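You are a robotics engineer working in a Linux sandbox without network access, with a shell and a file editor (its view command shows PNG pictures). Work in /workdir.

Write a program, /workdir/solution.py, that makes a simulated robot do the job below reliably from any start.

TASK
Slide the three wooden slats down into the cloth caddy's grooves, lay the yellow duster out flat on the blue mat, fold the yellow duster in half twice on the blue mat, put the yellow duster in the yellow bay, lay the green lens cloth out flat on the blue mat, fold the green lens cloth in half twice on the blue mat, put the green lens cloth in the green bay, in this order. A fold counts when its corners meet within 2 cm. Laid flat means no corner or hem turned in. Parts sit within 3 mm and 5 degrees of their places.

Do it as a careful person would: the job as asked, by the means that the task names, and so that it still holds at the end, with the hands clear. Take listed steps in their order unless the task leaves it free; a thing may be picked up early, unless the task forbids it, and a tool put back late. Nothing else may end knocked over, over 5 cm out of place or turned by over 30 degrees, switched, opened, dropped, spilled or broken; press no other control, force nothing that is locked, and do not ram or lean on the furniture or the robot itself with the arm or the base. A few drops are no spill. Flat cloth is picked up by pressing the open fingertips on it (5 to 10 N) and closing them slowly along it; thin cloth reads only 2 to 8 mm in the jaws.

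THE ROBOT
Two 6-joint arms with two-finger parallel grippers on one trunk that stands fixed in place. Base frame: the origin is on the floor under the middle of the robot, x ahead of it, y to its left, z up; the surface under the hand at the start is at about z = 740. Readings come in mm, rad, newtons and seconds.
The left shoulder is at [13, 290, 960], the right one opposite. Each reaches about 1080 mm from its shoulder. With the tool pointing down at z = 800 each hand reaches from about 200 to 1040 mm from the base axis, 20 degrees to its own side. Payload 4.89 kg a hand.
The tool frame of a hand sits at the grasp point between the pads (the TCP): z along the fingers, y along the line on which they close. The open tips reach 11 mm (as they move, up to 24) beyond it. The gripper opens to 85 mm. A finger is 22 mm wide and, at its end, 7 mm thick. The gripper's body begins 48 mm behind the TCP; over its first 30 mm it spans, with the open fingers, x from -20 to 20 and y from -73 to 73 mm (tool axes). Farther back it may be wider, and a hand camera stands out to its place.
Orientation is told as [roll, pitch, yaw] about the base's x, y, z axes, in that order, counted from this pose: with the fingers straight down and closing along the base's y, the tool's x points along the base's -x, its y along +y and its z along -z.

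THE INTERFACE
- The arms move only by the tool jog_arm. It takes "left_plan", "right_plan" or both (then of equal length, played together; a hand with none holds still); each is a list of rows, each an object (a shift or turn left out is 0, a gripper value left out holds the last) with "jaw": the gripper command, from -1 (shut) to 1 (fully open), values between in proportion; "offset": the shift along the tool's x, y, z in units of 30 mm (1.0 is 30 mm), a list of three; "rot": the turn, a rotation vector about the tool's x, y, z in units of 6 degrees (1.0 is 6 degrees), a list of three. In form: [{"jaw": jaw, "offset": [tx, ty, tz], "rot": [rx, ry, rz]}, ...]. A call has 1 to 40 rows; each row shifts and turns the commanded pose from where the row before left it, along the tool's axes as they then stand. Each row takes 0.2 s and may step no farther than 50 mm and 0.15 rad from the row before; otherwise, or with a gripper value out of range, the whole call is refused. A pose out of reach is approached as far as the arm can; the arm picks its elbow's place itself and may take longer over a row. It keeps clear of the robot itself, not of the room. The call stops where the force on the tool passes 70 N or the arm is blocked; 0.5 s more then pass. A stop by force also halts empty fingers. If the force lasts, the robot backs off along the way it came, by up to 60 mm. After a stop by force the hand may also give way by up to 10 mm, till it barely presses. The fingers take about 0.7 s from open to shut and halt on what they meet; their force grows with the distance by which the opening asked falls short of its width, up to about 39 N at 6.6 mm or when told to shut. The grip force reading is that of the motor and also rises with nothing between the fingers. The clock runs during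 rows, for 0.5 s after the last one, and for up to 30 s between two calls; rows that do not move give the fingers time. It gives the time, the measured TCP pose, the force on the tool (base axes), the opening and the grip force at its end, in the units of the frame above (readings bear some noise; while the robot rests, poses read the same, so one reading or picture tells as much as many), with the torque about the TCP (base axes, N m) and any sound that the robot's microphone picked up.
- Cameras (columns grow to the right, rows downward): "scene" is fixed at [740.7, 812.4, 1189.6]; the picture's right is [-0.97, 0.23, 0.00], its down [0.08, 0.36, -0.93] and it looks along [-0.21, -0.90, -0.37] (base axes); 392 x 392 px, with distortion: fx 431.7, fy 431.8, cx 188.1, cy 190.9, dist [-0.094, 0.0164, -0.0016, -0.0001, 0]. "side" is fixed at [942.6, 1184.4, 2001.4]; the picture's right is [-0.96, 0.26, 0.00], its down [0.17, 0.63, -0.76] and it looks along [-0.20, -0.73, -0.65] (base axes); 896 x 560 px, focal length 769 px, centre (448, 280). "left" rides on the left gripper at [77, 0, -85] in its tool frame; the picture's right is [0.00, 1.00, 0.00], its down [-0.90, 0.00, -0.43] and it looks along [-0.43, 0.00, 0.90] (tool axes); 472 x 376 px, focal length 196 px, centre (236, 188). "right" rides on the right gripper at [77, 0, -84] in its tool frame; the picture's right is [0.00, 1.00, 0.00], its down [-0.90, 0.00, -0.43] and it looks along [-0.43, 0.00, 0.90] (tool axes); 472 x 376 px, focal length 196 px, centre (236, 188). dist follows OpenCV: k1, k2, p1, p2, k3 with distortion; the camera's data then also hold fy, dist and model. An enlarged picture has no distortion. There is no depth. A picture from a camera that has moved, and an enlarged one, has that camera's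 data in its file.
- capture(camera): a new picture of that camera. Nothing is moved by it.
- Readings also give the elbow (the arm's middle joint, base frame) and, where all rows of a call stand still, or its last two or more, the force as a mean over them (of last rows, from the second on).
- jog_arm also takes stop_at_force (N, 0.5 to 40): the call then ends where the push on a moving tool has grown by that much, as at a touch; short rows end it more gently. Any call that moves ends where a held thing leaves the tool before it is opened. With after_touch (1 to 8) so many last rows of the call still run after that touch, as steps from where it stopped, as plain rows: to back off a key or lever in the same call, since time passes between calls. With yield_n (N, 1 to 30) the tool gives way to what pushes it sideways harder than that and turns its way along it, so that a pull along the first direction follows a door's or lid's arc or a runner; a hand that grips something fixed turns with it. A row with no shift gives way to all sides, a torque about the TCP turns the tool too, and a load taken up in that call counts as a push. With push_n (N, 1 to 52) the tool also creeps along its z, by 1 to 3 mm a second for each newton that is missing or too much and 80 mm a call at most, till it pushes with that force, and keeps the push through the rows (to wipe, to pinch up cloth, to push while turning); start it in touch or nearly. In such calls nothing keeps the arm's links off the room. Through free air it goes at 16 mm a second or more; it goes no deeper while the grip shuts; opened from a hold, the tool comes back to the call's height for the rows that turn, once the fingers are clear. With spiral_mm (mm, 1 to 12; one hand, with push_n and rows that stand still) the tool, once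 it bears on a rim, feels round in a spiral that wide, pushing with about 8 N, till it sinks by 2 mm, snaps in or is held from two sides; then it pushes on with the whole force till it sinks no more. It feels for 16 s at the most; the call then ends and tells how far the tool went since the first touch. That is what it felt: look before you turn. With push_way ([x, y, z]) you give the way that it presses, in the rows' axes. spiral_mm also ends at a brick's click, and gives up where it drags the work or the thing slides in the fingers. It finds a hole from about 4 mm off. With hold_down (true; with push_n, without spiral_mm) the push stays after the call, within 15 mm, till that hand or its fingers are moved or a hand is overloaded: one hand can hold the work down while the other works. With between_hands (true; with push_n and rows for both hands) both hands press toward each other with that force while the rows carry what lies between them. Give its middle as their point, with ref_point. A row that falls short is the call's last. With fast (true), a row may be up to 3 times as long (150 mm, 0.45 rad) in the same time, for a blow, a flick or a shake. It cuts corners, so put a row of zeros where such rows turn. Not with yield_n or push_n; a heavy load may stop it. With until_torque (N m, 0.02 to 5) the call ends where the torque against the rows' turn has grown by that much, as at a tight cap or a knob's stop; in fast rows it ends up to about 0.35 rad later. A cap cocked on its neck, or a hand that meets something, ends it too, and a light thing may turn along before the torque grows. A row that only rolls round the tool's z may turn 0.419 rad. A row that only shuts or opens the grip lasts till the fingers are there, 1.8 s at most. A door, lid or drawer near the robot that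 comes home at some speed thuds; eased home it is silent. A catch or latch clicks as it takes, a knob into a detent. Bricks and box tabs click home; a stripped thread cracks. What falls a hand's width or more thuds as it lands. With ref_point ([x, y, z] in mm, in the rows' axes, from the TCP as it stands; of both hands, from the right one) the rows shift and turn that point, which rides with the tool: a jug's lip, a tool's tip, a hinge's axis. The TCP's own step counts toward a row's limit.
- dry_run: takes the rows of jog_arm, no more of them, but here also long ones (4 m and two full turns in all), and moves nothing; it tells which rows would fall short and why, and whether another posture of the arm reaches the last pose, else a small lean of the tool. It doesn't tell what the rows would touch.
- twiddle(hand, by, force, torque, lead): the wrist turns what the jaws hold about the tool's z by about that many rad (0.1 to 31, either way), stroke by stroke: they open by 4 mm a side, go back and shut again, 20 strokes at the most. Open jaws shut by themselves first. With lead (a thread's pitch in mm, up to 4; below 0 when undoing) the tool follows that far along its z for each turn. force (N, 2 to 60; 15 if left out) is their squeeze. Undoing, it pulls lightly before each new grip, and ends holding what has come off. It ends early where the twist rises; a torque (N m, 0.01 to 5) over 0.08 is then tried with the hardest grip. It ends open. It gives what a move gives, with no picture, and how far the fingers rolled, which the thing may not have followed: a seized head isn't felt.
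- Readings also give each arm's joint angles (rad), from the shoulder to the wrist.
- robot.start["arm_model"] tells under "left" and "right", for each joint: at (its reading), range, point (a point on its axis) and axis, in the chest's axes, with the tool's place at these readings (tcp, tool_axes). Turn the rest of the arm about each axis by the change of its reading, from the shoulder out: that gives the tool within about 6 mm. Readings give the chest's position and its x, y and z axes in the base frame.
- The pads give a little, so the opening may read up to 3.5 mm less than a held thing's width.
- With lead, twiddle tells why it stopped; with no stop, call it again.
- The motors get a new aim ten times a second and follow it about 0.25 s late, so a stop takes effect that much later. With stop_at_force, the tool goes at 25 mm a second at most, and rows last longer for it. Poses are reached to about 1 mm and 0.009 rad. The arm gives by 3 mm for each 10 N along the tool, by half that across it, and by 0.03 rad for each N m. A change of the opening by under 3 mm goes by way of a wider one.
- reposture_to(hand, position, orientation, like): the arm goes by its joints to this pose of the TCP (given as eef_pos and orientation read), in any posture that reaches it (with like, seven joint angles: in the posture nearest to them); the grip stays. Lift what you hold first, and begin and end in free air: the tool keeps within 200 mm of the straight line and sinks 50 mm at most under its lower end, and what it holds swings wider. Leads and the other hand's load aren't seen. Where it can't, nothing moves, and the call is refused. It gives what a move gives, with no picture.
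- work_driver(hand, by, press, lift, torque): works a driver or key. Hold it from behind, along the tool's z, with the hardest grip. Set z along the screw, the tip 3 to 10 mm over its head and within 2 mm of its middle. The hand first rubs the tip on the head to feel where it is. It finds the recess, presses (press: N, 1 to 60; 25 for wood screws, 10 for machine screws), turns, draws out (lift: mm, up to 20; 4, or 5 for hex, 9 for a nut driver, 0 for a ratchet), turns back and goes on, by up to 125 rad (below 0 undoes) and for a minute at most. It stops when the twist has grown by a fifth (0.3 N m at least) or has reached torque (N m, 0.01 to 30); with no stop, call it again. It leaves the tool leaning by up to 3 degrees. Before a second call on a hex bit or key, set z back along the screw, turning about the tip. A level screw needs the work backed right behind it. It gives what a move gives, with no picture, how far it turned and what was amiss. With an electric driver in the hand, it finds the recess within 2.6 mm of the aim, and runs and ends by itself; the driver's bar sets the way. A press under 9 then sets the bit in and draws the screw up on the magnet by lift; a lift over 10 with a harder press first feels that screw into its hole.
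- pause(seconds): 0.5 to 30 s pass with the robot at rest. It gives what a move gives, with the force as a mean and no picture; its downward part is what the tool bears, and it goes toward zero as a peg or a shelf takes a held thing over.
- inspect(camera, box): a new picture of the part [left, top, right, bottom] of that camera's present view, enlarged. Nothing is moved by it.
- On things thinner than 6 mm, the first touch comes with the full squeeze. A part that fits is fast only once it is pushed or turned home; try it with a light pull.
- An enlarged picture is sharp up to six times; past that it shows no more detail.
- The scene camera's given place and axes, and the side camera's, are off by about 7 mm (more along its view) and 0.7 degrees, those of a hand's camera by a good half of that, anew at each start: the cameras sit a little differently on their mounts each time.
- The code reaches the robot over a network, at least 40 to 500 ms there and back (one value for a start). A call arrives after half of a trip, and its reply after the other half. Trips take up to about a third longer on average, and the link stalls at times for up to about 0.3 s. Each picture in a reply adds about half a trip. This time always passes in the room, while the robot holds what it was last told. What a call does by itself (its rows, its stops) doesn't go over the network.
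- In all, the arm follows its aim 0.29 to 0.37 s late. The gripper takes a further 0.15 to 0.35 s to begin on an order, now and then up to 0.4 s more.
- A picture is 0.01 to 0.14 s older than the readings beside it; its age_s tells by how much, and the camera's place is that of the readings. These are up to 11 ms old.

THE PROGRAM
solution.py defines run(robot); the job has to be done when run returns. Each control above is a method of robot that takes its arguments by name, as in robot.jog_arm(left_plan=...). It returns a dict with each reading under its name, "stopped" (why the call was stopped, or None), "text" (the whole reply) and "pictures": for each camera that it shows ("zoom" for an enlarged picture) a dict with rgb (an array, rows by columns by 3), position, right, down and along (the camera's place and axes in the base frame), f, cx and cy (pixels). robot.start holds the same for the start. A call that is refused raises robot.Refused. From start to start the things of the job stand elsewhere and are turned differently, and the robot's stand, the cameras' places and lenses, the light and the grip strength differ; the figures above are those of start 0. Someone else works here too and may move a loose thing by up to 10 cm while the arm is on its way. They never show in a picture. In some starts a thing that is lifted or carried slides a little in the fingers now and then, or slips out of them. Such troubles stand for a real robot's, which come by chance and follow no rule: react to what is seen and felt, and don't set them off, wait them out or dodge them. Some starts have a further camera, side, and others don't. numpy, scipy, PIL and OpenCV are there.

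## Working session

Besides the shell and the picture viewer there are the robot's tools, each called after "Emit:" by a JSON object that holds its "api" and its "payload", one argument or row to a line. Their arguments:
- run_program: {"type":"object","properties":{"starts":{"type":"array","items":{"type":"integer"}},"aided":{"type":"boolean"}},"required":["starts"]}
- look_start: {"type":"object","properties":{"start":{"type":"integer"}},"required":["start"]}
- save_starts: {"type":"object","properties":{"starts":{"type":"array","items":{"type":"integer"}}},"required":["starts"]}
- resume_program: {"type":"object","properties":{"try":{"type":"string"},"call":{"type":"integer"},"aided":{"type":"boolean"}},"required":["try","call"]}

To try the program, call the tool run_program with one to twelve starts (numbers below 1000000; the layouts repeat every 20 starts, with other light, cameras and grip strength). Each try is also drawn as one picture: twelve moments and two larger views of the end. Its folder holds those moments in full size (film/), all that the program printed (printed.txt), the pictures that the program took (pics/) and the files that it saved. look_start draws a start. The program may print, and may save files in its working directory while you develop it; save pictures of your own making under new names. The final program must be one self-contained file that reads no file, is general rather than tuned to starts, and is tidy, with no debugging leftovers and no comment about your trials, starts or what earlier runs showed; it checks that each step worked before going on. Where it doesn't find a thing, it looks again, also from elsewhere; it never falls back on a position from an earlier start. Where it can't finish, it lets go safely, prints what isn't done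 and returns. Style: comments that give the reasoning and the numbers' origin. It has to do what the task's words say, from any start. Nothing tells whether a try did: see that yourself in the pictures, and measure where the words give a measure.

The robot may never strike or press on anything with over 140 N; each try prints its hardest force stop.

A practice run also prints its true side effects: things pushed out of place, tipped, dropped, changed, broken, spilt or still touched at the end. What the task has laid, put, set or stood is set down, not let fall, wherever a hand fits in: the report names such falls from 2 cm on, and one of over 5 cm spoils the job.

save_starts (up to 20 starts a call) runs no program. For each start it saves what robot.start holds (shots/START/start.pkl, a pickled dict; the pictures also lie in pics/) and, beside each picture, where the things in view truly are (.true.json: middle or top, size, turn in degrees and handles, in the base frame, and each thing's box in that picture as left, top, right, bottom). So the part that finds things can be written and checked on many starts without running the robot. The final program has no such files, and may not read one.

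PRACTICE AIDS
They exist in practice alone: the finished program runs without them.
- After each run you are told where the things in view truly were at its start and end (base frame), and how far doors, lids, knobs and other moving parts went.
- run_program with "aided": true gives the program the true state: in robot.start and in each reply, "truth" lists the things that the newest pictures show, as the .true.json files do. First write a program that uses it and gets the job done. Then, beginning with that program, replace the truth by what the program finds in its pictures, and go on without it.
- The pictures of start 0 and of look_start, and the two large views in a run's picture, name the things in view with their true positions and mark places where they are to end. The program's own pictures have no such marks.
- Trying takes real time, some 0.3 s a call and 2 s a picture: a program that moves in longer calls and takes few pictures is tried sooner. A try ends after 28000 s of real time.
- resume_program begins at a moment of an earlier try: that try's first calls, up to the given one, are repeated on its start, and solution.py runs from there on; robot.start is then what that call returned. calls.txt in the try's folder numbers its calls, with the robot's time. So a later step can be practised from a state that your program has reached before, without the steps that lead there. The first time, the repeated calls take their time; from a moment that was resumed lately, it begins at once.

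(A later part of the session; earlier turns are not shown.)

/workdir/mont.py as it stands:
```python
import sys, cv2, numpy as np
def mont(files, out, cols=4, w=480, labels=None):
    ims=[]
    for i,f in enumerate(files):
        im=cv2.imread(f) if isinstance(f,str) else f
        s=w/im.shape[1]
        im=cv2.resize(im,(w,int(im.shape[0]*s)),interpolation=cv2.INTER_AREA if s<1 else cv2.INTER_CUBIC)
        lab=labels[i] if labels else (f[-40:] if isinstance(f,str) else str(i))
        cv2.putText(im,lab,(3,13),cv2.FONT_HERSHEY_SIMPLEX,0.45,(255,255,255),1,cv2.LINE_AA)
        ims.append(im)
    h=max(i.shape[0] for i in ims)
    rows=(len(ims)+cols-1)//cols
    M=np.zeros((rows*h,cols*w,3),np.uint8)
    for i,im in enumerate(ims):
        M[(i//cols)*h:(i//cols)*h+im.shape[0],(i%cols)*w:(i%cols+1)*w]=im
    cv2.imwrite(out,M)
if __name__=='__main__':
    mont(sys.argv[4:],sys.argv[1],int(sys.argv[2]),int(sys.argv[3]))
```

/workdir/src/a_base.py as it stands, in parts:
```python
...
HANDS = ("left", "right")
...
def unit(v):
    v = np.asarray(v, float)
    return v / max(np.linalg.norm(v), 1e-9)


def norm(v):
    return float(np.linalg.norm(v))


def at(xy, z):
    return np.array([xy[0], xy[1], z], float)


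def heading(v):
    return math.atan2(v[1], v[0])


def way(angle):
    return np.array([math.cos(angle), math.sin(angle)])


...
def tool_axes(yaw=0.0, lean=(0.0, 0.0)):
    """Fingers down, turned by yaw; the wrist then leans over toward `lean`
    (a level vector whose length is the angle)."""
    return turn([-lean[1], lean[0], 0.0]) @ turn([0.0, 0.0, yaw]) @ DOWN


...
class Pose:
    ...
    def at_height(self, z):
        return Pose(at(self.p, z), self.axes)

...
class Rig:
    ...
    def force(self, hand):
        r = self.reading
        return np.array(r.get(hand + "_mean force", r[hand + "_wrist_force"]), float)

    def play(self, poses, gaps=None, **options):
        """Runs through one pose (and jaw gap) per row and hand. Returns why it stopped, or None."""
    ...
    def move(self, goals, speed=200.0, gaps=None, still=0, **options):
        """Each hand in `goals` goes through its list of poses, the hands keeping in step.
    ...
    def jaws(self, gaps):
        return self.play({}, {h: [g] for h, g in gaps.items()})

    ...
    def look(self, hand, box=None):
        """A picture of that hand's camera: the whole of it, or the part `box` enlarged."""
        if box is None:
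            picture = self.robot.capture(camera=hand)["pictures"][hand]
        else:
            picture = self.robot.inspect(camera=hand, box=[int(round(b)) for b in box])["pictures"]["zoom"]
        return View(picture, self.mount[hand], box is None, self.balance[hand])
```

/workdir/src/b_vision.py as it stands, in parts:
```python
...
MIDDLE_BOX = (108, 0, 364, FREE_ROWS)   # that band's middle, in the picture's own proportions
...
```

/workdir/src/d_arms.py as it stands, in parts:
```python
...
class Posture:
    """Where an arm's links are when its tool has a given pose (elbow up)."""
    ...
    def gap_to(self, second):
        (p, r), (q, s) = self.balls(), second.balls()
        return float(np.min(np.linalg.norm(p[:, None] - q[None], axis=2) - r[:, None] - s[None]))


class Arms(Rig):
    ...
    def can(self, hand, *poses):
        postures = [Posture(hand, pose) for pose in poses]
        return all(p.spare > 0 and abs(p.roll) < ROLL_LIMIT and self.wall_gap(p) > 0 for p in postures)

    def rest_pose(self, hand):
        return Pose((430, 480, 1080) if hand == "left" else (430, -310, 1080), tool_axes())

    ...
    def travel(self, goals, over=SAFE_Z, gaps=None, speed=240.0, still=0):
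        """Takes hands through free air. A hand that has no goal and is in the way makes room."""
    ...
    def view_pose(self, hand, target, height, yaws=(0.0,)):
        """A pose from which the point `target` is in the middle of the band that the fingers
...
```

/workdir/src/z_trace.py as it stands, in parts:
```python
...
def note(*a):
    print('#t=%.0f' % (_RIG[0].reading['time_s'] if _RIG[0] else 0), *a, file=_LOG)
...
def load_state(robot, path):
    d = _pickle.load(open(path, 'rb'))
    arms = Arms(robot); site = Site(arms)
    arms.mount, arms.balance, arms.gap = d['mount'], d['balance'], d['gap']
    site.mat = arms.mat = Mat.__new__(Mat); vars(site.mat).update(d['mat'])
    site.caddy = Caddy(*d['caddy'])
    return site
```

```bash
cd /workdir; cat src/e_slats.py src/f_site.py src/z_trace.py src/exp3.py dev.py
```

```text
# ---------------------------------------------------------------- the slats

SLAT_TOP_Z = TABLE_Z + SLAT_HIGH
SLAT_HOLD = 4.0                     # the TCP grips this far under a slat's top: 27 mm of pad on it
SLAT_JAW = 34.0                     # 11 mm to spare a side, and narrow enough between neighbours


class Slat:
    """A slat by its top face: the middle, and axes with x along it and z out of the face."""

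    def __init__(self, middle, axes):
        self.middle, self.axes = np.array(middle, float), np.array(axes, float)
        self.covered = 0.0

    @classmethod
    def standing(cls, xy, angle, z=SLAT_TOP_Z):
        return cls(at(xy, z), turn([0, 0, angle]))

    @property
    def angle(self):
        return heading(self.axes[:, 0])


def find_slats(views, mat, caddy):
    """Standing slats outside the caddy. Seen from anywhere, a spot on a slat's outline is wood
    at its top and at its foot; cloth may hide a part of it, the mat's blue can't show there."""
    grid = Grid.around(mat.middle, np.abs(mat.along) * mat.long / 2 + np.abs(mat.across) * mat.wide / 2 + 20, 3.0)
    wood = np.zeros(grid.shape, bool)
    refuted = np.zeros(grid.shape, bool)
    for view in views:
        top = view.classes_at(grid.points(SLAT_TOP_Z - 4))
        foot = view.classes_at(grid.points(TABLE_Z + 14))
        wood |= top == WOOD
        refuted |= ~grown(top != MAT, 1) | ~grown(foot != MAT, 1) | ~grown(top != WHITE, 1)
    xy = grid.points(0)
    refuted |= (mat.room(xy) < 14) | (caddy.distance(xy) < 2)
    evidence = np.where(refuted, -2.0, wood.astype(float)).astype(np.float32)
    half = int(SLAT_LONG / 2 / grid.cell) + 2
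    offsets = np.stack(np.indices((2 * half + 1,) * 2), axis=-1) * grid.cell - half * grid.cell
    angles = np.radians(np.arange(0, 180, 3))

    def stencil(angle, long, thick):
        inside = (np.clip((long / 2 - np.abs(offsets @ way(angle))) / grid.cell + 0.5, 0, 1)
                  * np.clip((thick / 2 - np.abs(offsets @ left_of(way(angle)))) / grid.cell + 0.5, 0, 1))
        return (inside / inside.sum()).astype(np.float32)

    slats = []
    for _ in range(3):
        best = (0.45, None, None)   # at least this share of it must be in sight
        for angle in angles:
            score = cv2.filter2D(evidence, -1, stencil(angle, SLAT_LONG, SLAT_THICK), borderType=cv2.BORDER_REPLICATE)
            spot = np.unravel_index(np.argmax(score), score.shape)
            if score[spot] > best[0]:
                best = (score[spot], grid.xy(spot), angle)
        score, middle, angle = best
        if middle is None:
            break
        slat = Slat.standing(middle, angle)
        slat.covered = 1.0 - float(score)
        slats.append(slat)
        d = xy[..., :2] - middle
        evidence[(np.abs(d @ way(angle)) < SLAT_LONG / 2 + 3) & (np.abs(d @ left_of(way(angle))) < 14)] = -2.0
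    return slats


def fit_slat(view, slat, reaches, in_hand=False):
    """Fits a slat's top face to its edges in a view from straight above it. On the table it can
    only shift and turn; in the hand it can also sink and tip. None if it isn't there."""
    start, values = slat, np.zeros(5)
    free = np.array([True, True, True, in_hand, in_hand])
    beyond = (MAT, WHITE, OTHER, GREEN, YELLOW)

    def placed(v):
        values[free] = v
        return Slat(start.middle + start.axes @ np.array([values[0], values[1], values[3]]),
                    start.axes @ turn([0, values[4] / 100, values[2] / 100]))

    def misfit(v, rays, normals):
        now = placed(v)
        up = now.axes[:, 2]
        hits = view.place + rays * (((now.middle - view.place) @ up) / (rays @ up))[:, None]
        local = ((hits - now.middle) @ now.axes)[:, :2]
        off = np.sum(local * normals, axis=1) - np.abs(normals) @ np.array([SLAT_LONG, SLAT_THICK]) / 2
        return np.r_[off, 0.01 * v]

    for reach in reaches:
        slat = placed(values[free])
        along = np.linspace(-0.46, 0.46, 56) * SLAT_LONG
        local = [(x, s * SLAT_THICK / 2, 0, s) for s in (1, -1) for x in along]
        local += [(s * SLAT_LONG / 2, y, s, 0) for s in (1, -1) for y in np.linspace(-3, 3, 7)]
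        local = np.array(local)
        points = slat.middle + local[:, :2] @ slat.axes[:, :2].T
        outward = local[:, 2:] @ slat.axes[:, :2].T
        rays, normals = [], []
        # Cloth over an end looks like that end, so an end counts only against the mat.
        for chosen, span, outer in ((local[:, 2] == 0, min(reach, 9.0), beyond if in_hand else (MAT, WHITE)),
                                    (local[:, 2] != 0, 2 * reach, beyond if in_hand else (MAT, WHITE, OTHER))):
            found, pixels = view.crossings(points[chosen], outward[chosen], span, WOOD, outer)
            rays.append(view.rays(pixels))
            normals.append(local[chosen][found, 2:])
        if len(rays[0]) < 16 or len(rays[1]) < 3:
            return None
        result = optimize.least_squares(misfit, values[free], args=(np.concatenate(rays), np.concatenate(normals)),
                                        loss="cauchy", f_scale=reach / 10)
    slat = placed(result.x)
    return slat if np.median(np.abs(result.fun)) < 0.8 else None


def slat_in_groove(view, caddy, k):
    """Whether wood shows all along groove k at the height of a seated slat's top."""
    along = np.linspace(-70, 70, 15)[:, None] * caddy.across
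    points = np.c_[caddy.groove(k) + along, np.full(15, FLOOR_Z + SLAT_HIGH)]
    label = view.classes_at(points[None])[0]
    return np.mean(label == WOOD) > 0.7


class SlatWork:
    """Puts the slats into the grooves with the right hand, on whose side the caddy stands."""

    def __init__(self, site):
        self.site, self.arms = site, site.arms
        self.hand = "right"

    def run(self):
        slats = find_slats(self.site.views, self.site.mat, self.site.caddy)
        for k in (1, 0, -1):
            for _ in range(5):
                if not slats:
                    slats = find_slats(self.site.survey(), self.site.mat, self.site.caddy)
                # Slats under cloth go last: lifting the cloth off one could upset its neighbour.
                slats.sort(key=lambda s: s.covered)
                held = self.pick(slats.pop(0)) if slats else None
                if held is not None and self.insert(held, k):
                    break
                slats = []
            else:
                raise Trouble("a slat couldn't be brought into its groove")

    def grip_pose(self, slat):
        """Across the slat's middle, from whichever side twists the wrist less."""
        poses = [Pose(slat.middle - UP * SLAT_HOLD, tool_axes(slat.angle + flip)) for flip in (0, math.pi)]
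        poses = [p for p in poses if self.arms.can(self.hand, p, p.raised(120))]
        return min(poses, key=lambda p: abs(Posture(self.hand, p).roll + 0.6), default=None)

    def pick(self, slat):
        """Lifts the slat. Returns it in the tool's axes, or None if it wasn't got."""
        arms, hand = self.arms, self.hand
        grip = self.grip_pose(slat)
        if grip is None:
            raise Trouble("a slat stands out of reach")
        overview = grip.moved(-45 * grip.axes[:, 0]).at_height(960)
        if not arms.can(hand, overview):
            overview = grip.at_height(900)
        arms.travel({hand: overview}, gaps={hand: SLAT_JAW}, still=1)
        slat = fit_slat(arms.look(hand, MIDDLE_BOX), slat, (12, 5, 3))
        grip = slat and self.grip_pose(slat)
        if grip is None:
            return None
        # A last look with the tips just over it, in case it was moved meanwhile.
        arms.travel({hand: grip.raised(40)}, over=850, still=1)
        view = arms.look(hand, (150, 30, 322, 200))
        if np.mean(view.classes_at((slat.middle + np.outer([25, 35, 45], grip.axes[:, 0]))[None]) != MAT) < 0.9:
            return None
        if arms.move({hand: grip}, speed=25, stop_at_force=8):
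            arms.move({hand: grip.raised(60)}, speed=100)
            return None
        arms.settle({hand: grip}, within=1.5)
        arms.jaws({hand: 0.0})
        if abs(arms.opening(hand) - SLAT_THICK + 1) > 3.5:
            arms.jaws({hand: SLAT_JAW})
            arms.move({hand: grip.raised(80)}, speed=100)
            return None
        tool = arms.measured(hand)
        # The pads have squared it up; its x is counted toward the camera.
        middle = tool.axes.T @ (slat.middle - tool.p) * np.array([1, 0, 1])
        arms.move({hand: [grip.raised(8), grip.raised(70)]}, speed=120)
        return Slat(middle, np.diag([1.0, -1.0, -1.0]))

    def entry_pose(self, held, k, out, height, tip):
        """The tool's pose with the slat over groove k, tipped down by `tip` at the camera's end,
        that end's lower corner `out` from the wall's inner face and at `height`."""
        caddy = self.site.caddy
        toward = caddy.across * np.sign(caddy.across[1])
        axes = turn([0, 0, heading(toward)]) @ turn([0, tip, 0])
        corner = at(caddy.groove(k) + toward * (CADDY_WIDE / 2 - CADDY_FLOOR - out), height)
        middle = corner - axes @ np.array([SLAT_LONG / 2, 0, -SLAT_HIGH])
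        tool = axes @ held.axes.T
        return Pose(middle - tool @ held.middle, tool)

    def insert(self, held, k):
        """The slat is only 1 mm shorter than the caddy is wide inside, but the ribs are 6 mm deep.
        So one end goes between its ribs first, 3 mm short of the wall, slides up to the wall, and
        the other end then comes down in its place."""
        arms, hand, site = self.arms, self.hand, self.site
        rim, tip = TABLE_Z + CADDY_HIGH, math.radians(3.0)
        arms.travel({hand: self.entry_pose(held, k, 3, rim + 22, tip)}, over=855, still=1)
        for attempt in range(5):
            if arms.opening(hand) < 6:
                return False
            # The slat may have slid in the fingers and the caddy may have been pushed.
            tool = arms.measured(hand)
            seen = fit_slat(arms.look(hand, (150, 10, 322, 190)),
                            Slat(tool.p + tool.axes @ held.middle, tool.axes @ held.axes), (7, 3, 2), in_hand=True)
            if seen is not None:
                new = Slat(tool.axes.T @ (seen.middle - tool.p), tool.axes.T @ seen.axes)
                note("held", held.middle, new.middle, np.degrees(rotvec_between(held.axes, new.axes)))
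                held = new
            if not site.check_caddy(arms.look(hand)):
                site.find_caddy_again(hand)
                arms.travel({hand: self.entry_pose(held, k, 3, rim + 22, tip)}, over=855, still=1)
                continue
            over = self.entry_pose(held, k, 3, rim + 3, tip)
            arms.move({hand: over}, speed=40)
            arms.settle({hand: over}, within=0.8)
            path = [self.entry_pose(held, k, *stage) for stage in
                    ((3, rim - 4, tip), (-1, rim - 4, tip), (-0.7, rim - 5, tip / 2), (-0.3, rim - 6, 0), (0.2, rim - 10, 0))]
            blocked = arms.move({hand: path}, speed=10, stop_at_force=12)
            seat = self.entry_pose(held, k, 0.5, FLOOR_Z, 0)
            if not blocked:
                arms.move({hand: seat.raised(-5)}, speed=25, stop_at_force=12)
            left = arms.measured(hand).p[2] - seat.p[2]
            note("seat", k, round(left, 1), blocked is not None)
            if left < 2.0:
                arms.jaws({hand: SLAT_JAW})
                arms.move({hand: arms.aim[hand].raised(70)}, speed=150)
                return True
            arms.move({hand: [arms.aim[hand].at_height(over.p[2] + 8), self.entry_pose(held, k, 3, rim + 22, tip)]},
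                      speed=40, still=1)
        raise Trouble("a slat wouldn't go into its groove")


# ---------------------------------------------------------------- the work place

class Site:
    """Finds the mat and the caddy, and trues the hand cameras up on the caddy's liners."""

    def __init__(self, arms):
        self.arms = arms
        self.mat = self.caddy = None
        self.views = []

    def survey(self, height=1120.0):
        """Both hands look down on the table from near and from far."""
        self.by_hand = {h: [] for h in HANDS}
        rows = (400.0, 690.0) if self.mat is None else (self.mat.middle[0] - 90, min(self.mat.middle[0] + 130, 740))
        for x in rows:
            self.arms.travel({h: Pose((x, 200 * SIDE[h], height), tool_axes()) for h in HANDS},
                             gaps={h: FULL_OPEN for h in HANDS}, still=1)
            for hand in HANDS:
                self.by_hand[hand].append(self.arms.look(hand))
        self.views = self.by_hand["left"] + self.by_hand["right"]
        return self.views

    def locate(self):
        for height in (1120.0, 1200.0, 1050.0):
            self.survey(height)
            self.mat = self.arms.mat = Mat(self.views)
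            self.caddy = find_caddy(self.views, self.mat)
            if self.caddy is not None and self.calibrate():
                self.mat = self.arms.mat = Mat(self.views)
                return
        raise Trouble("the caddy wasn't found")

    def caddy_view(self, hand, along, yaw, height):
        target = at(self.caddy.middle + along * self.caddy.along, FLOOR_Z)
        pose = self.arms.view_pose(hand, target, height, (yaw,))
        if pose is None:
            return []
        self.arms.travel({hand: pose}, still=2)
        return [self.arms.look(hand)]

    def calibrate(self):
        """Views from opposite sides part the camera's offset from the caddy's place; views from
        its two ends part the camera's twist from the caddy's."""
        arms, quarter = self.arms, math.pi / 2
        for hand, spots in (("left", ((0, -quarter, 290), (-60, 0, 380))),
                            ("right", ((90, quarter, 240), (-90, quarter, 240), (0, 0, 400), (-90, -quarter, 240), (90, -quarter, 240)))):
            for spot in spots:
                self.by_hand[hand] += self.caddy_view(hand, *spot)
        for hand in ("right", "left"):
            views = self.by_hand[hand]
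            caddy, mount, scatter = fit_caddy(self.caddy, views, arms.mount[hand], hand == "right", True)
            note("calibrated", hand, caddy.middle, round(math.degrees(caddy.angle), 2), mount[:3], np.degrees(mount[3:]), round(scatter, 2))
            if scatter > 0.8 or norm(mount[:3]) > 25 or norm(mount[3:]) > 0.04:
                return False
            self.caddy, arms.mount[hand] = caddy, mount
            # The floor between the liners is the white that takes out each camera's colour cast.
            strip = np.c_[caddy.middle + np.linspace(-50, 50, 21)[:, None] * caddy.across, np.full(21, FLOOR_Z)]
            whites = [rgb[inside] for rgb, inside in (v.sample(v.project(strip[None])) for v in views)]
            white = np.median(np.concatenate(whites), axis=0)
            gain = np.clip(white[1] / white * np.exp([0.03, 0.0, -0.11]), 0.8, 1.25)
            arms.balance[hand] = arms.balance[hand] * gain
            for view in views:
                view.rgb *= gain.astype(np.float32)
        return True

    def check_caddy(self, view, colours=(YELLOW, GREEN)):
        """Brings the caddy's place up to date from a view of the right hand. False if it isn't there."""
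        caddy, _, scatter = fit_caddy(self.caddy, [view], self.arms.mount["right"], colours=colours)
        note("caddy", caddy.middle, round(math.degrees(caddy.angle), 2), round(scatter, 2))
        if scatter < 0.6:
            self.caddy = caddy
        return scatter < 0.6

    def find_caddy_again(self, hand):
        for height in (420, 520):
            views = self.caddy_view(hand, 0, -math.pi / 2, height)
            caddy = find_caddy(views, self.mat)
            if caddy is not None:
                self.caddy = caddy
                if self.check_caddy(views[0]):
                    return
        raise Trouble("the caddy wasn't found again")


np.set_printoptions(precision=1, suppress=True, linewidth=200)
import time as _time, pickle as _pickle
_LOG = open('log.txt', 'w', buffering=1)
_T0 = _time.time()
_RIG = [None]
def trace(rig, plans, options):
    _RIG[0] = rig
    r = rig.reading
    s = '   t=%.1f w=%.0f ' % (r['time_s'], _time.time() - _T0)
    for n in sorted(plans):
        h = n[:-5]
        s += '%s n%d p%s e%s F%s o%.1f | ' % (h[0], len(plans[n]), np.array(r[h + '_eef_pos']), rig.measured(h).p - rig.aim[h].p, rig.force(h), r[h + '_opening'])
    extra = [l[:110] for l in r['text'].split('\n') if not (l.startswith(('left_', 'right_', 'time_s', 'chest', 'stops so')) or 'joints allow' in l)]
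    print(s, options or '', ' / '.join(extra), file=_LOG)
def note(*a):
    print('#t=%.0f' % (_RIG[0].reading['time_s'] if _RIG[0] else 0), *a, file=_LOG)
def truth(r, name):
    return [t for t in r.get('truth', []) if t['name'] == name]
def save_state(site, name):
    a = site.arms
    _pickle.dump(dict(mount=a.mount, balance=a.balance, mat=vars(site.mat), caddy=(site.caddy.middle, site.caddy.angle), gap=a.gap, t=a.reading['time_s']), open(name + '.pkl', 'wb'))
def load_state(robot, path):
    d = _pickle.load(open(path, 'rb'))
    arms = Arms(robot); site = Site(arms)
    arms.mount, arms.balance, arms.gap = d['mount'], d['balance'], d['gap']
    site.mat = arms.mat = Mat.__new__(Mat); vars(site.mat).update(d['mat'])
    site.caddy = Caddy(*d['caddy'])
    return site
def run(robot):
    arms=Arms(robot); site=Site(arms)
    site.locate()
    SlatWork(site).run()
    site.survey()
    save_state(site,'slats')
import glob, json, os, pickle, numpy as np, cv2
from mont import mont
def load(*mods):
    g={}
    for m in mods: exec(compile(open(f'/workdir/src/{m}.py').read(),m,'exec'),g)
    return g
def pic(f):
    d=json.load(open(f[:-4]+'.json')); d['rgb']=cv2.imread(f)[...,::-1].copy(); return d
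def things(start): return json.load(open(f'/workdir/shots/{start%20}/pics/000_side.true.json'))['things']
PAL=np.array([[0,0,0],[160,90,40],[0,220,255],[60,200,60],[40,90,170],[255,255,255],[200,0,200]],np.uint8)
```

View /workdir/start0/pics/000_side.png

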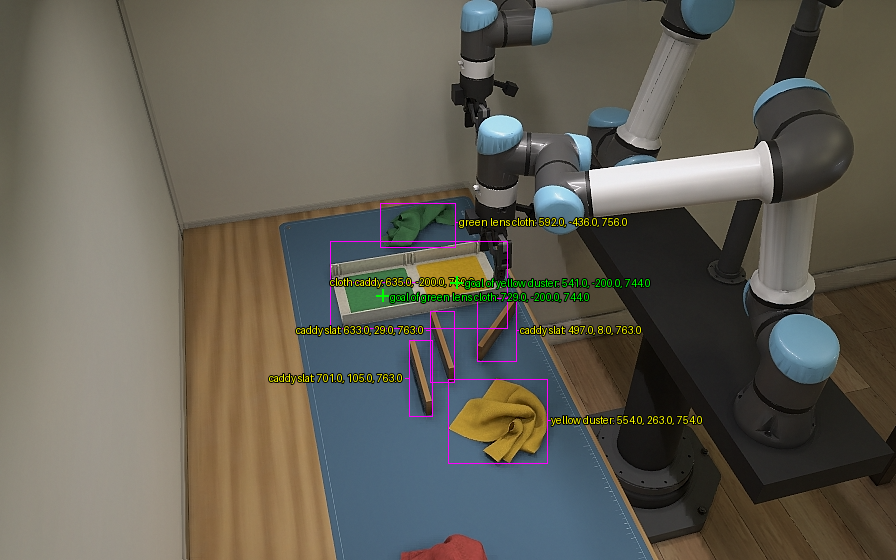

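```bash
cd /workdir; ls runs; ls runs/007_start0 runs/007_start0/pics | head -80; cat shots/0/pics/000_side.true.json | head -c 4000
```

```text
002_start0
003_start0
004_start0
005_start0
006_start0
006_start1
006_start10
006_start14
006_start17
006_start19
006_start2
006_start4
007_start0
007_start1
007_start10
007_start17
runs/007_start0:
calls.txt
film
film.png
log.txt
pics
printed.txt
slats.pkl
solution.py

runs/007_start0/pics:
000_left.json
000_left.png
000_right.json
000_right.png
000_scene.json
000_scene.png
000_side.json
000_side.png
002_left.json
002_left.png
003_right.json
003_right.png
006_left.json
006_left.png
007_right.json
007_right.png
009_left.json
009_left.png
012_left.json
012_left.png
015_right.json
015_right.png
017_right.json
017_right.png
020_right.json
020_right.png
022_right.json
022_right.png
025_right.json
025_right.png
028_zoom.json
028_zoom.png
030_zoom.json
030_zoom.png
037_zoom.json
037_zoom.png
038_right.json
038_right.png
051_zoom.json
051_zoom.png
053_zoom.json
053_zoom.png
060_zoom.json
060_zoom.png
061_right.json
061_right.png
074_zoom.json
074_zoom.png
076_zoom.json
076_zoom.png
084_zoom.json
084_zoom.png
085_right.json
085_right.png
097_left.json
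097_left.png
098_right.json
098_right.png
100_left.json
100_left.png
101_right.json
101_right.png
{"time_s": 0.0, "things": [{"name": "cloth caddy", "centre": [635.0, -200.0, 760.0], "size": [188.0, 398.0, 40.0], "yaw": -90.0, "tilt": 0, "foot_top_z": [740.0, 780.0], "box": [330, 241, 507, 328]}, {"name": "caddy slat", "centre": [497.0, 8.0, 763.0], "size": [179.0, 12.0, 46.0], "yaw": -134.0, "tilt": 0, "foot_top_z": [740.0, 786.0], "box": [477, 298, 516, 361]}, {"name": "caddy slat", "centre": [701.0, 105.0, 763.0], "size": [179.0, 12.0, 46.0], "yaw": 88.0, "tilt": 0, "foot_top_z": [740.0, 786.0], "box": [409, 340, 432, 416]}, {"name": "caddy slat", "centre": [633.0, 29.0, 763.0], "size": [179.0, 12.0, 46.0], "yaw": 88.0, "tilt": 0, "foot_top_z": [740.0, 786.0], "box": [430, 311, 454, 382]}, {"name": "yellow duster", "centre": [554.0, 263.0, 754.0], "corners": [[476.0, 272.0, 752.0], [537.0, 140.0, 741.0], [674.0, 238.0, 741.0], [606.0, 349.0, 752.0]], "top_z": 798.0, "box": [448, 379, 547, 463]}, {"name": "blue mat", "top": [670.0, 100.0, 740.0], "size": [1300.0, 540.0], "yaw": 90.0}, {"name": "yellow bay", "top": [541.0, -200.0, 744.0], "size": [176.0, 176.0], "yaw": 0.0}, {"name": "green lens cloth", "centre": [592.0, -436.0, 756.0], "corners": [[479.0, -420.0, 741.0], [484.0, -501.0, 761.0], [686.0, -417.0, 741.0], [672.0, -368.0, 749.0]], "top_z": 796.0, "box": [380, 203, 455, 247]}, {"name": "green bay", "top": [729.0, -200.0, 744.0], "size": [176.0, 176.0], "yaw": 0.0}]}
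```

```bash
cd /workdir; ls runs/00[2-5]_start0/pics | head -120; ls v | head -50; cat src/exp1.py src/exp2.py; cat mont.py
```

```text
runs/002_start0/pics:
000_left.json
000_left.png
000_right.json
000_right.png
000_scene.json
000_scene.png
000_side.json
000_side.png
002_left.json
002_left.png
003_zoom.json
003_zoom.png
004_zoom.json
004_zoom.png
007_zoom.json
007_zoom.png
009_zoom.json
009_zoom.png
010_zoom.json
010_zoom.png
011_zoom.json
011_zoom.png
013_zoom.json
013_zoom.png
016_zoom.json
016_zoom.png

runs/003_start0/pics:
000_left.json
000_left.png
000_right.json
000_right.png
000_scene.json
000_scene.png
000_side.json
000_side.png
036_zoom.json
036_zoom.png
040_zoom.json
040_zoom.png
041_zoom.json
041_zoom.png
046_zoom.json
046_zoom.png
047_zoom.json
047_zoom.png

runs/004_start0/pics:
000_left.json
000_left.png
000_right.json
000_right.png
000_scene.json
000_scene.png
000_side.json
000_side.png

runs/005_start0/pics:
000_left.json
000_left.png
000_right.json
000_right.png
000_scene.json
000_scene.png
000_side.json
000_side.png
003_left.json
003_left.png
007_left.json
007_left.png
010_left.json
010_left.png
011_side.json
011_side.png
013_left.json
013_left.png
014_side.json
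014_side.png
017_side.json
017_side.png
019_side.json
019_side.png
022_right.json
022_right.png
023_scene.json
023_scene.png
026_side.json
026_side.png
029_left.json
029_left.png
030_side.json
030_side.png
a.png
b.png
import time
def run(robot):
    rig=Rig(robot)
    def snap():
        r=robot.capture(camera='side'); print(time.time()-t0, truth(r,'yellow duster'))
    t0=time.time()
    rig.move({'right':Pose([500,-250,1000],tool_axes())})
    c=np.array([674,238.]); g=c+unit([554-674,263-238])*25
    ax=tool_axes(heading(c-g))
    rig.move({'left':Pose(at(g,800),ax)},gaps={'left':40})
    rig.look('left')
    rig.move({'left':Pose(at(g,770),ax)})
    rig.move({'left':Pose(at(g,750),ax)},speed=15,stop_at_force=5)
    rig.look('left')
    rig.play({},{'left':list(np.linspace(40,0,8))+[0,0,0]},push_n=7)
    rig.look('left'); snap()
    rig.move({'left':Pose(at(g,850),ax)},speed=100)
    rig.look('left'); snap()
    rig.move({'left':Pose([600,263,1200],ax)},speed=150)
    snap()
    robot.pause(seconds=2); snap()
    rig.move({'right':Pose([550,-150,1000],tool_axes(math.pi/2,(0,-0.9)))})
    rig.look('right'); robot.capture(camera='scene')
    rig.move({'left':[Pose([750,263,1120],ax),Pose([450,263,780],ax)]},speed=150)
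    snap()
    rig.jaws({'left':40})
    rig.move({'left':Pose([550,263,1050],tool_axes())},gaps={'left':85})
    rig.look('left'); snap()
import time, os
def run(robot):
    rig=Rig(robot); VERB[0]=False
    print(time.time(), os.getcwd(), os.path.exists('/workdir/mont.py'), os.cpu_count())
    T=robot.capture(camera='side')
    c=np.array(truth(T,'cloth caddy')[0]['centre'][:2])
    rig.move({'right':Pose([430,-220,1120],tool_axes()),'left':Pose([430,220,1120],tool_axes())},speed=240)
    rig.look('right'); rig.look('left')
    rig.move({'right':Pose([680,-220,1120],tool_axes()),'left':Pose([680,220,1120],tool_axes())},speed=240)
    rig.look('right'); rig.look('left')
    rig.move({'right':Pose([450,-330,1120],tool_axes()),'left':Pose(at(c+[0,-20],920),tool_axes(-math.pi/2))},speed=240) if False else None
    rig.move({'right':Pose([450,-350,1120],tool_axes())},speed=240)
    rig.move({'left':Pose([500,60,1100],tool_axes())},speed=240)
    rig.look('left')
    rig.move({'left':Pose([500,400,1100],tool_axes())},speed=240)
    for d,z,yaw in (((0,-50),900,-90),((60,0),1060,0),((0,50),900,90),((-80,50),830,90)):
        print(rig.move({'right':Pose(at(c+d,z),tool_axes(math.radians(yaw)))},speed=240))
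        rig.look('right'); rig.look('right',[108,0,364,204])
    for s in truth(T,'caddy slat'):
        yaw=wrap(math.radians(s['yaw']),math.pi); d=way(yaw)
        rig.move({'right':rig.aim['right'].at_height(920)})
        print(rig.move({'right':Pose(at(np.array(s['centre'][:2])+55*d,920),tool_axes(yaw))},speed=240))
        rig.look('right',[108,0,364,204])
    print(time.time())
import sys, cv2, numpy as np
def mont(files, out, cols=4, w=480, labels=None):
    ims=[]
    for i,f in enumerate(files):
        im=cv2.imread(f) if isinstance(f,str) else f
        s=w/im.shape[1]
        im=cv2.resize(im,(w,int(im.shape[0]*s)),interpolation=cv2.INTER_AREA if s<1 else cv2.INTER_CUBIC)
        lab=labels[i] if labels else (f[-40:] if isinstance(f,str) else str(i))
        cv2.putText(im,lab,(3,13),cv2.FONT_HERSHEY_SIMPLEX,0.45,(255,255,255),1,cv2.LINE_AA)
        ims.append(im)
    h=max(i.shape[0] for i in ims)
    rows=(len(ims)+cols-1)//cols
    M=np.zeros((rows*h,cols*w,3),np.uint8)
    for i,im in enumerate(ims):
        M[(i//cols)*h:(i//cols)*h+im.shape[0],(i%cols)*w:(i%cols+1)*w]=im
    cv2.imwrite(out,M)
if __name__=='__main__':
    mont(sys.argv[4:],sys.argv[1],int(sys.argv[2]),int(sys.argv[3]))
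```

```bash
cd /workdir; cat > src/exp4.py <<'E'
def run(robot):
    site=load_state(robot,'/workdir/runs/007_start0/slats.pkl'); arms=site.arms
    def snap(): 
        robot.inspect(camera='side',box=[330,180,730,560])
    pl=arms.view_pose('left',np.array([570,250,740.]),330)
    pr=arms.view_pose('right',np.array([585,-430,740.]),330)
    arms.travel({'left':pl,'right':pr},still=1)
    arms.look('left',MIDDLE_BOX); arms.look('right',MIDDLE_BOX)
    arms.look('left',(172,50,300,152))
    c=np.array([570,255.])
    a=np.array([674,238.]); b=np.array([537,140.])
    ga=a+unit(c-a)*30; gb=b+unit(c-b)*30
    # fingers close along the bisector
    pa=Pose(at(ga,790),tool_axes(heading(c-a)+math.pi/2+math.pi)); 
    pb=Pose(at(gb,790),tool_axes(heading(c-b)-math.pi/2+math.pi/2*0,(0,0)))
    best=None
    for fa in (0,math.pi):
      for fb in (0,math.pi):
        for la in (0,.2,-.2,.35,-.35):
          for lb in (0,.2,-.2,.35,-.35):
            ya=heading(c-a)+math.pi/2+fa; yb=heading(c-b)+math.pi/2+fb
            pa=Pose(at(ga,790),tool_axes(ya,la*way(ya))); pb=Pose(at(gb,790),tool_axes(yb,lb*way(yb)))
            if arms.can('left',pa) and arms.can('right',pb):
                g=Posture('left',pa).gap_to(Posture('right',pb))
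                s=min(g,25)-20*(abs(la)+abs(lb))
                if best is None or s>best[0]: best=(s,g,pa,pb,ya,yb,la,lb)
    print(best[1],np.degrees(best[4:]))
    pa,pb=best[2:4]
    arms.travel({'left':pa,'right':pb},gaps={'left':40,'right':40})
    arms.move({'left':pa.at_height(768),'right':pb.at_height(768)},speed=60)
    arms.play({}, {h:[40,40,40]+list(np.linspace(40,0,8))+[0,0,0] for h in HANDS},push_n=7)
    snap()
    arms.move({h:arms.aim[h].at_height(1100) for h in HANDS},speed=150)
    snap()
    d=norm(ga-gb)
    goal=lambda d,x,z:{'left':Pose([x,220+d/2,z],tool_axes(-math.pi/2)),'right':Pose([x,220-d/2,z],tool_axes(math.pi/2))}
    arms.move(goal(d+20,700,1100),speed=150)
    snap()
    for k in range(30):
        d+=10
        arms.move(goal(d+20,700,1100),speed=25,still=2)
        f=arms.force('right')[1]-arms.force('left')[1]
        note('d',d+20,f)
        if f>4: break
    d+=20
    snap(); robot.capture(camera='scene')
    arms.look('left')
    g=[goal(d-4,700,1030),goal(d-4,430,775)]
    arms.move({h:[x[h] for x in g] for h in HANDS},speed=120)
    snap()
    arms.jaws({'left':40,'right':40})
    arms.move({h:arms.aim[h].at_height(900) for h in HANDS},speed=150)
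    snap()
    arms.travel({'left':arms.view_pose('left',np.array([570,220,740.]),450),'right':arms.rest_pose('right')},still=1)
    arms.look('left',MIDDLE_BOX)
E
cat > mk.sh <<'E'
#!/bin/bash
cd /workdir/src; cat a_base.py b_vision.py c_things.py d_arms.py e_slats.py f_site.py $(ls g_*.py h_*.py i_*.py j_*.py 2>/dev/null) z_trace.py $1.py > ../solution.py; python3 -m py_compile ../solution.py
E
chmod +x mk.sh; ./mk.sh exp4; tail -3 runs/007_start0/calls.txt
```

```text
79 135.5 s jog_arm
80 135.7 s capture
81 136.1 s capture
```

Emit:
{"api": "resume_program", "payload": {
  "try": "007_start0",
  "call": 81
}}

```text
start 0: the program ran to its end; ended at 186 s after 24 calls; force stops 0; side effects: none; picture: runs/008_start0/film.png
truly, at the start (base frame, mm): cloth caddy middle [635.0, -200.0, 760.0], turned -90.0 degrees; caddy slat middle [497.0, 8.0, 763.0], turned -134.0 degrees; caddy slat middle [701.0, 105.0, 763.0], turned 88.0 degrees; caddy slat middle [633.0, 29.0, 763.0], turned 88.0 degrees; yellow duster middle [554.0, 263.0, 754.0]; blue mat top [670.0, 100.0, 740.0], turned 90.0 degrees; yellow bay top [541.0, -200.0, 744.0], turned 0.0 degrees; green lens cloth middle [592.0, -436.0, 756.0]; green bay top [729.0, -200.0, 744.0], turned 0.0 degrees
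truly, at the end (base frame, mm): cloth caddy middle [634.0, -196.0, 760.0], turned -90.0 degrees; caddy slat middle [822.0, -196.0, 767.0], turned 90.0 degrees; caddy slat middle [634.0, -196.0, 767.0], turned 90.0 degrees; caddy slat middle [446.0, -196.0, 767.0], turned 90.0 degrees; yellow duster middle [484.0, 184.0, 745.0]; blue mat top [670.0, 100.0, 740.0], turned 90.0 degrees; yellow bay top [540.0, -196.0, 744.0], turned 0.0 degrees; green lens cloth middle [592.0, -436.0, 756.0]; green bay top [728.0, -196.0, 744.0], turned 0.0 degrees
27.644582361991056 [260.7 164.  -20.1   0. ]
```

```bash
cd /workdir; cut -c1-210 runs/008_start0/log.txt; ls runs/008_start0/pics/*.png | xargs -n1 basename | tr '\n' ' '; python3 mont.py v/a.png 2 800 $(ls runs/008_start0/pics/*zoom.png | head -3)
```

```text
   t=137.0 w=142 l n8 p[613.7 252.  983.2] e[ 1.4  2.  -1.8] F[-0.6  0.5 -0.4] o85.1 | r n8 p[ 627.3 -394.5  987.4] e[ 0.3 -1.7  1.4] F[-0.6 -0.3 -1.1] o85.2 |   
   t=144.3 w=151 l n24 p[646.2 245.4 789.9] e[ 1.8  2.6 -0.1] F[0.2 0.7 0.5] o40.3 | r n24 p[542.5 166.9 788. ] e[-2.8 -1.9 -2. ] F[ 0.1 -0.5  0.1] o39.9 |   
   t=145.5 w=153 l n2 p[646.9 245.5 768.8] e[2.5 2.7 0.8] F[-0.4  0.7  0. ] o40.3 | r n2 p[543.  166.7 767.4] e[-2.3 -2.1 -0.6] F[0.7 0.4 0.7] o39.9 |   
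   t=161.0 w=210 l n14 p[646.1 244.2 766.6] e[ 1.7  1.4 -1.4] F[-1.1  0.3  7.3] o2.4 | r n14 p[543.2 167.  766.7] e[-2.1 -1.8 -1.3] F[-0.8 -0.6  6.9] o5.0 |  {'push_n': 7} 
   t=164.8 w=226 l n13 p[ 647.7  244.4 1097.1] e[ 1.6  0.2 -2.9] F[-0.1 -0.5 -0.2] o2.4 | r n13 p[ 542.4  165.  1094.9] e[-0.8 -2.  -5.1] F[ 0.5 -0.8 -0.1] o2.4 |   
   t=167.6 w=238 l n11 p[ 692.5  284.2 1097. ] e[-7.5 -7.6 -3. ] F[ 0.2  0.  -0.2] o2.4 | r n11 p[ 670.4  150.5 1094.4] e[-29.6   2.3  -5.6] F[-0.1  0.   0.6] o2.4 |   right hand out of reach, approached as far
   t=169.4 w=245 l n3 p[ 692.8  288.8 1096.9] e[-7.2 -8.  -3.1] F[-0.1 -0.2 -0.2] o2.4 | r n3 p[ 672.4  145.5 1094.5] e[-27.6   2.3  -5.5] F[ 0.3  0.7 -0.5] o2.4 |   
#t=169 d 153.69687140559734 0.95
   t=170.9 w=249 l n3 p[ 693.   294.4 1096.3] e[-7.  -7.4 -3.7] F[-0.3 -2.  -0.5] o2.4 | r n3 p[ 672.9  141.3 1094.6] e[-27.1   3.1  -5.4] F[ 0.4  2.1 -0.1] o2.4 |   
#t=171 d 163.69687140559734 4.109999999999999
   t=176.8 w=280 l n20 p[419.5 270.2 774.5] e[-10.5 -29.6  -0.5] F[ -0.5 -39.7  -0.8] o2.4 | r n20 p[408.7  89.5 775.3] e[-21.3 -50.7   0.3] F[ 1.1 39.1  1.5] o2.4 |   
   t=179.9 w=291 l n1 p[418.1 263.3 774. ] e[-11.9 -36.5  -1. ] F[ 0.1 -3.6 -0.1] o40.3 | r n1 p[409.   77.4 771.3] e[-21.  -62.8  -3.7] F[-0.1  3.7  0.4] o40.4 |   left hand out of reach, approached as far as 
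   t=182.0 w=293 l n6 p[421.3 295.7 897.9] e[-8.7 -4.1 -2.1] F[ 0.  -0.2 -0.5] o40.3 | r n6 p[409.1  78.  897.1] e[-20.9 -62.2  -2.9] F[ 1.5  0.  -0.7] o40.4 |   
   t=186.1 w=298 l n14 p[ 588.   237.7 1111.5] e[-11.8  17.7   6.5] F[0.3 0.4 0.1] o40.3 | r n14 p[ 519.7 -357.7 1075. ] e[ 89.7 -47.7  -5. ] F[ 0.6 -0.1 -0.3] o40.4 |   
102_right.png 104_zoom.png 105_zoom.png 106_zoom.png 113_zoom.png 115_zoom.png 117_zoom.png 121_zoom.png 122_scene.png 123_left.png 125_zoom.png 129_zoom.png 131_zoom.png 
```

View /workdir/v/a.png

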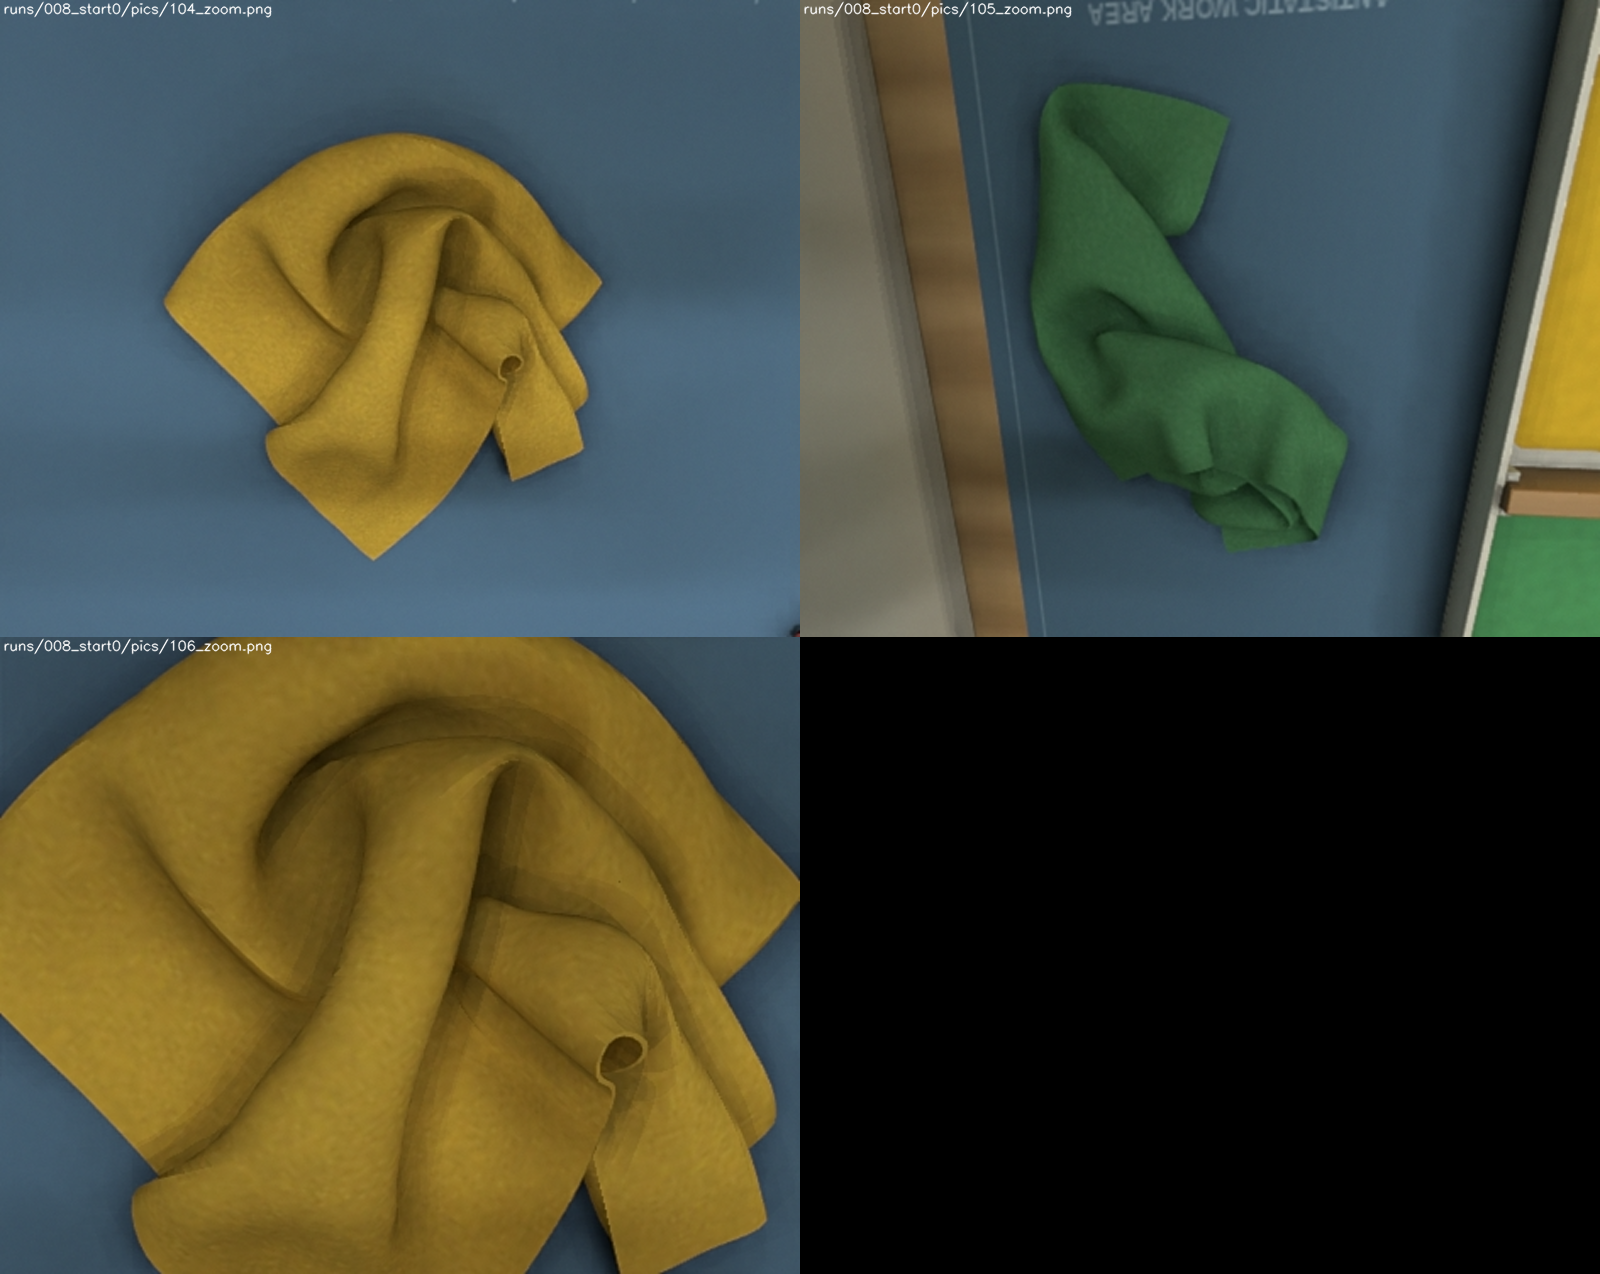

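```bash
cd /workdir; P=runs/008_start0/pics; python3 mont.py v/a.png 3 520 $P/113_zoom.png $P/115_zoom.png $P/117_zoom.png $P/121_zoom.png $P/122_scene.png $P/123_left.png $P/125_zoom.png $P/129_zoom.png $P/131_zoom.png
```

```text
(no output)
```

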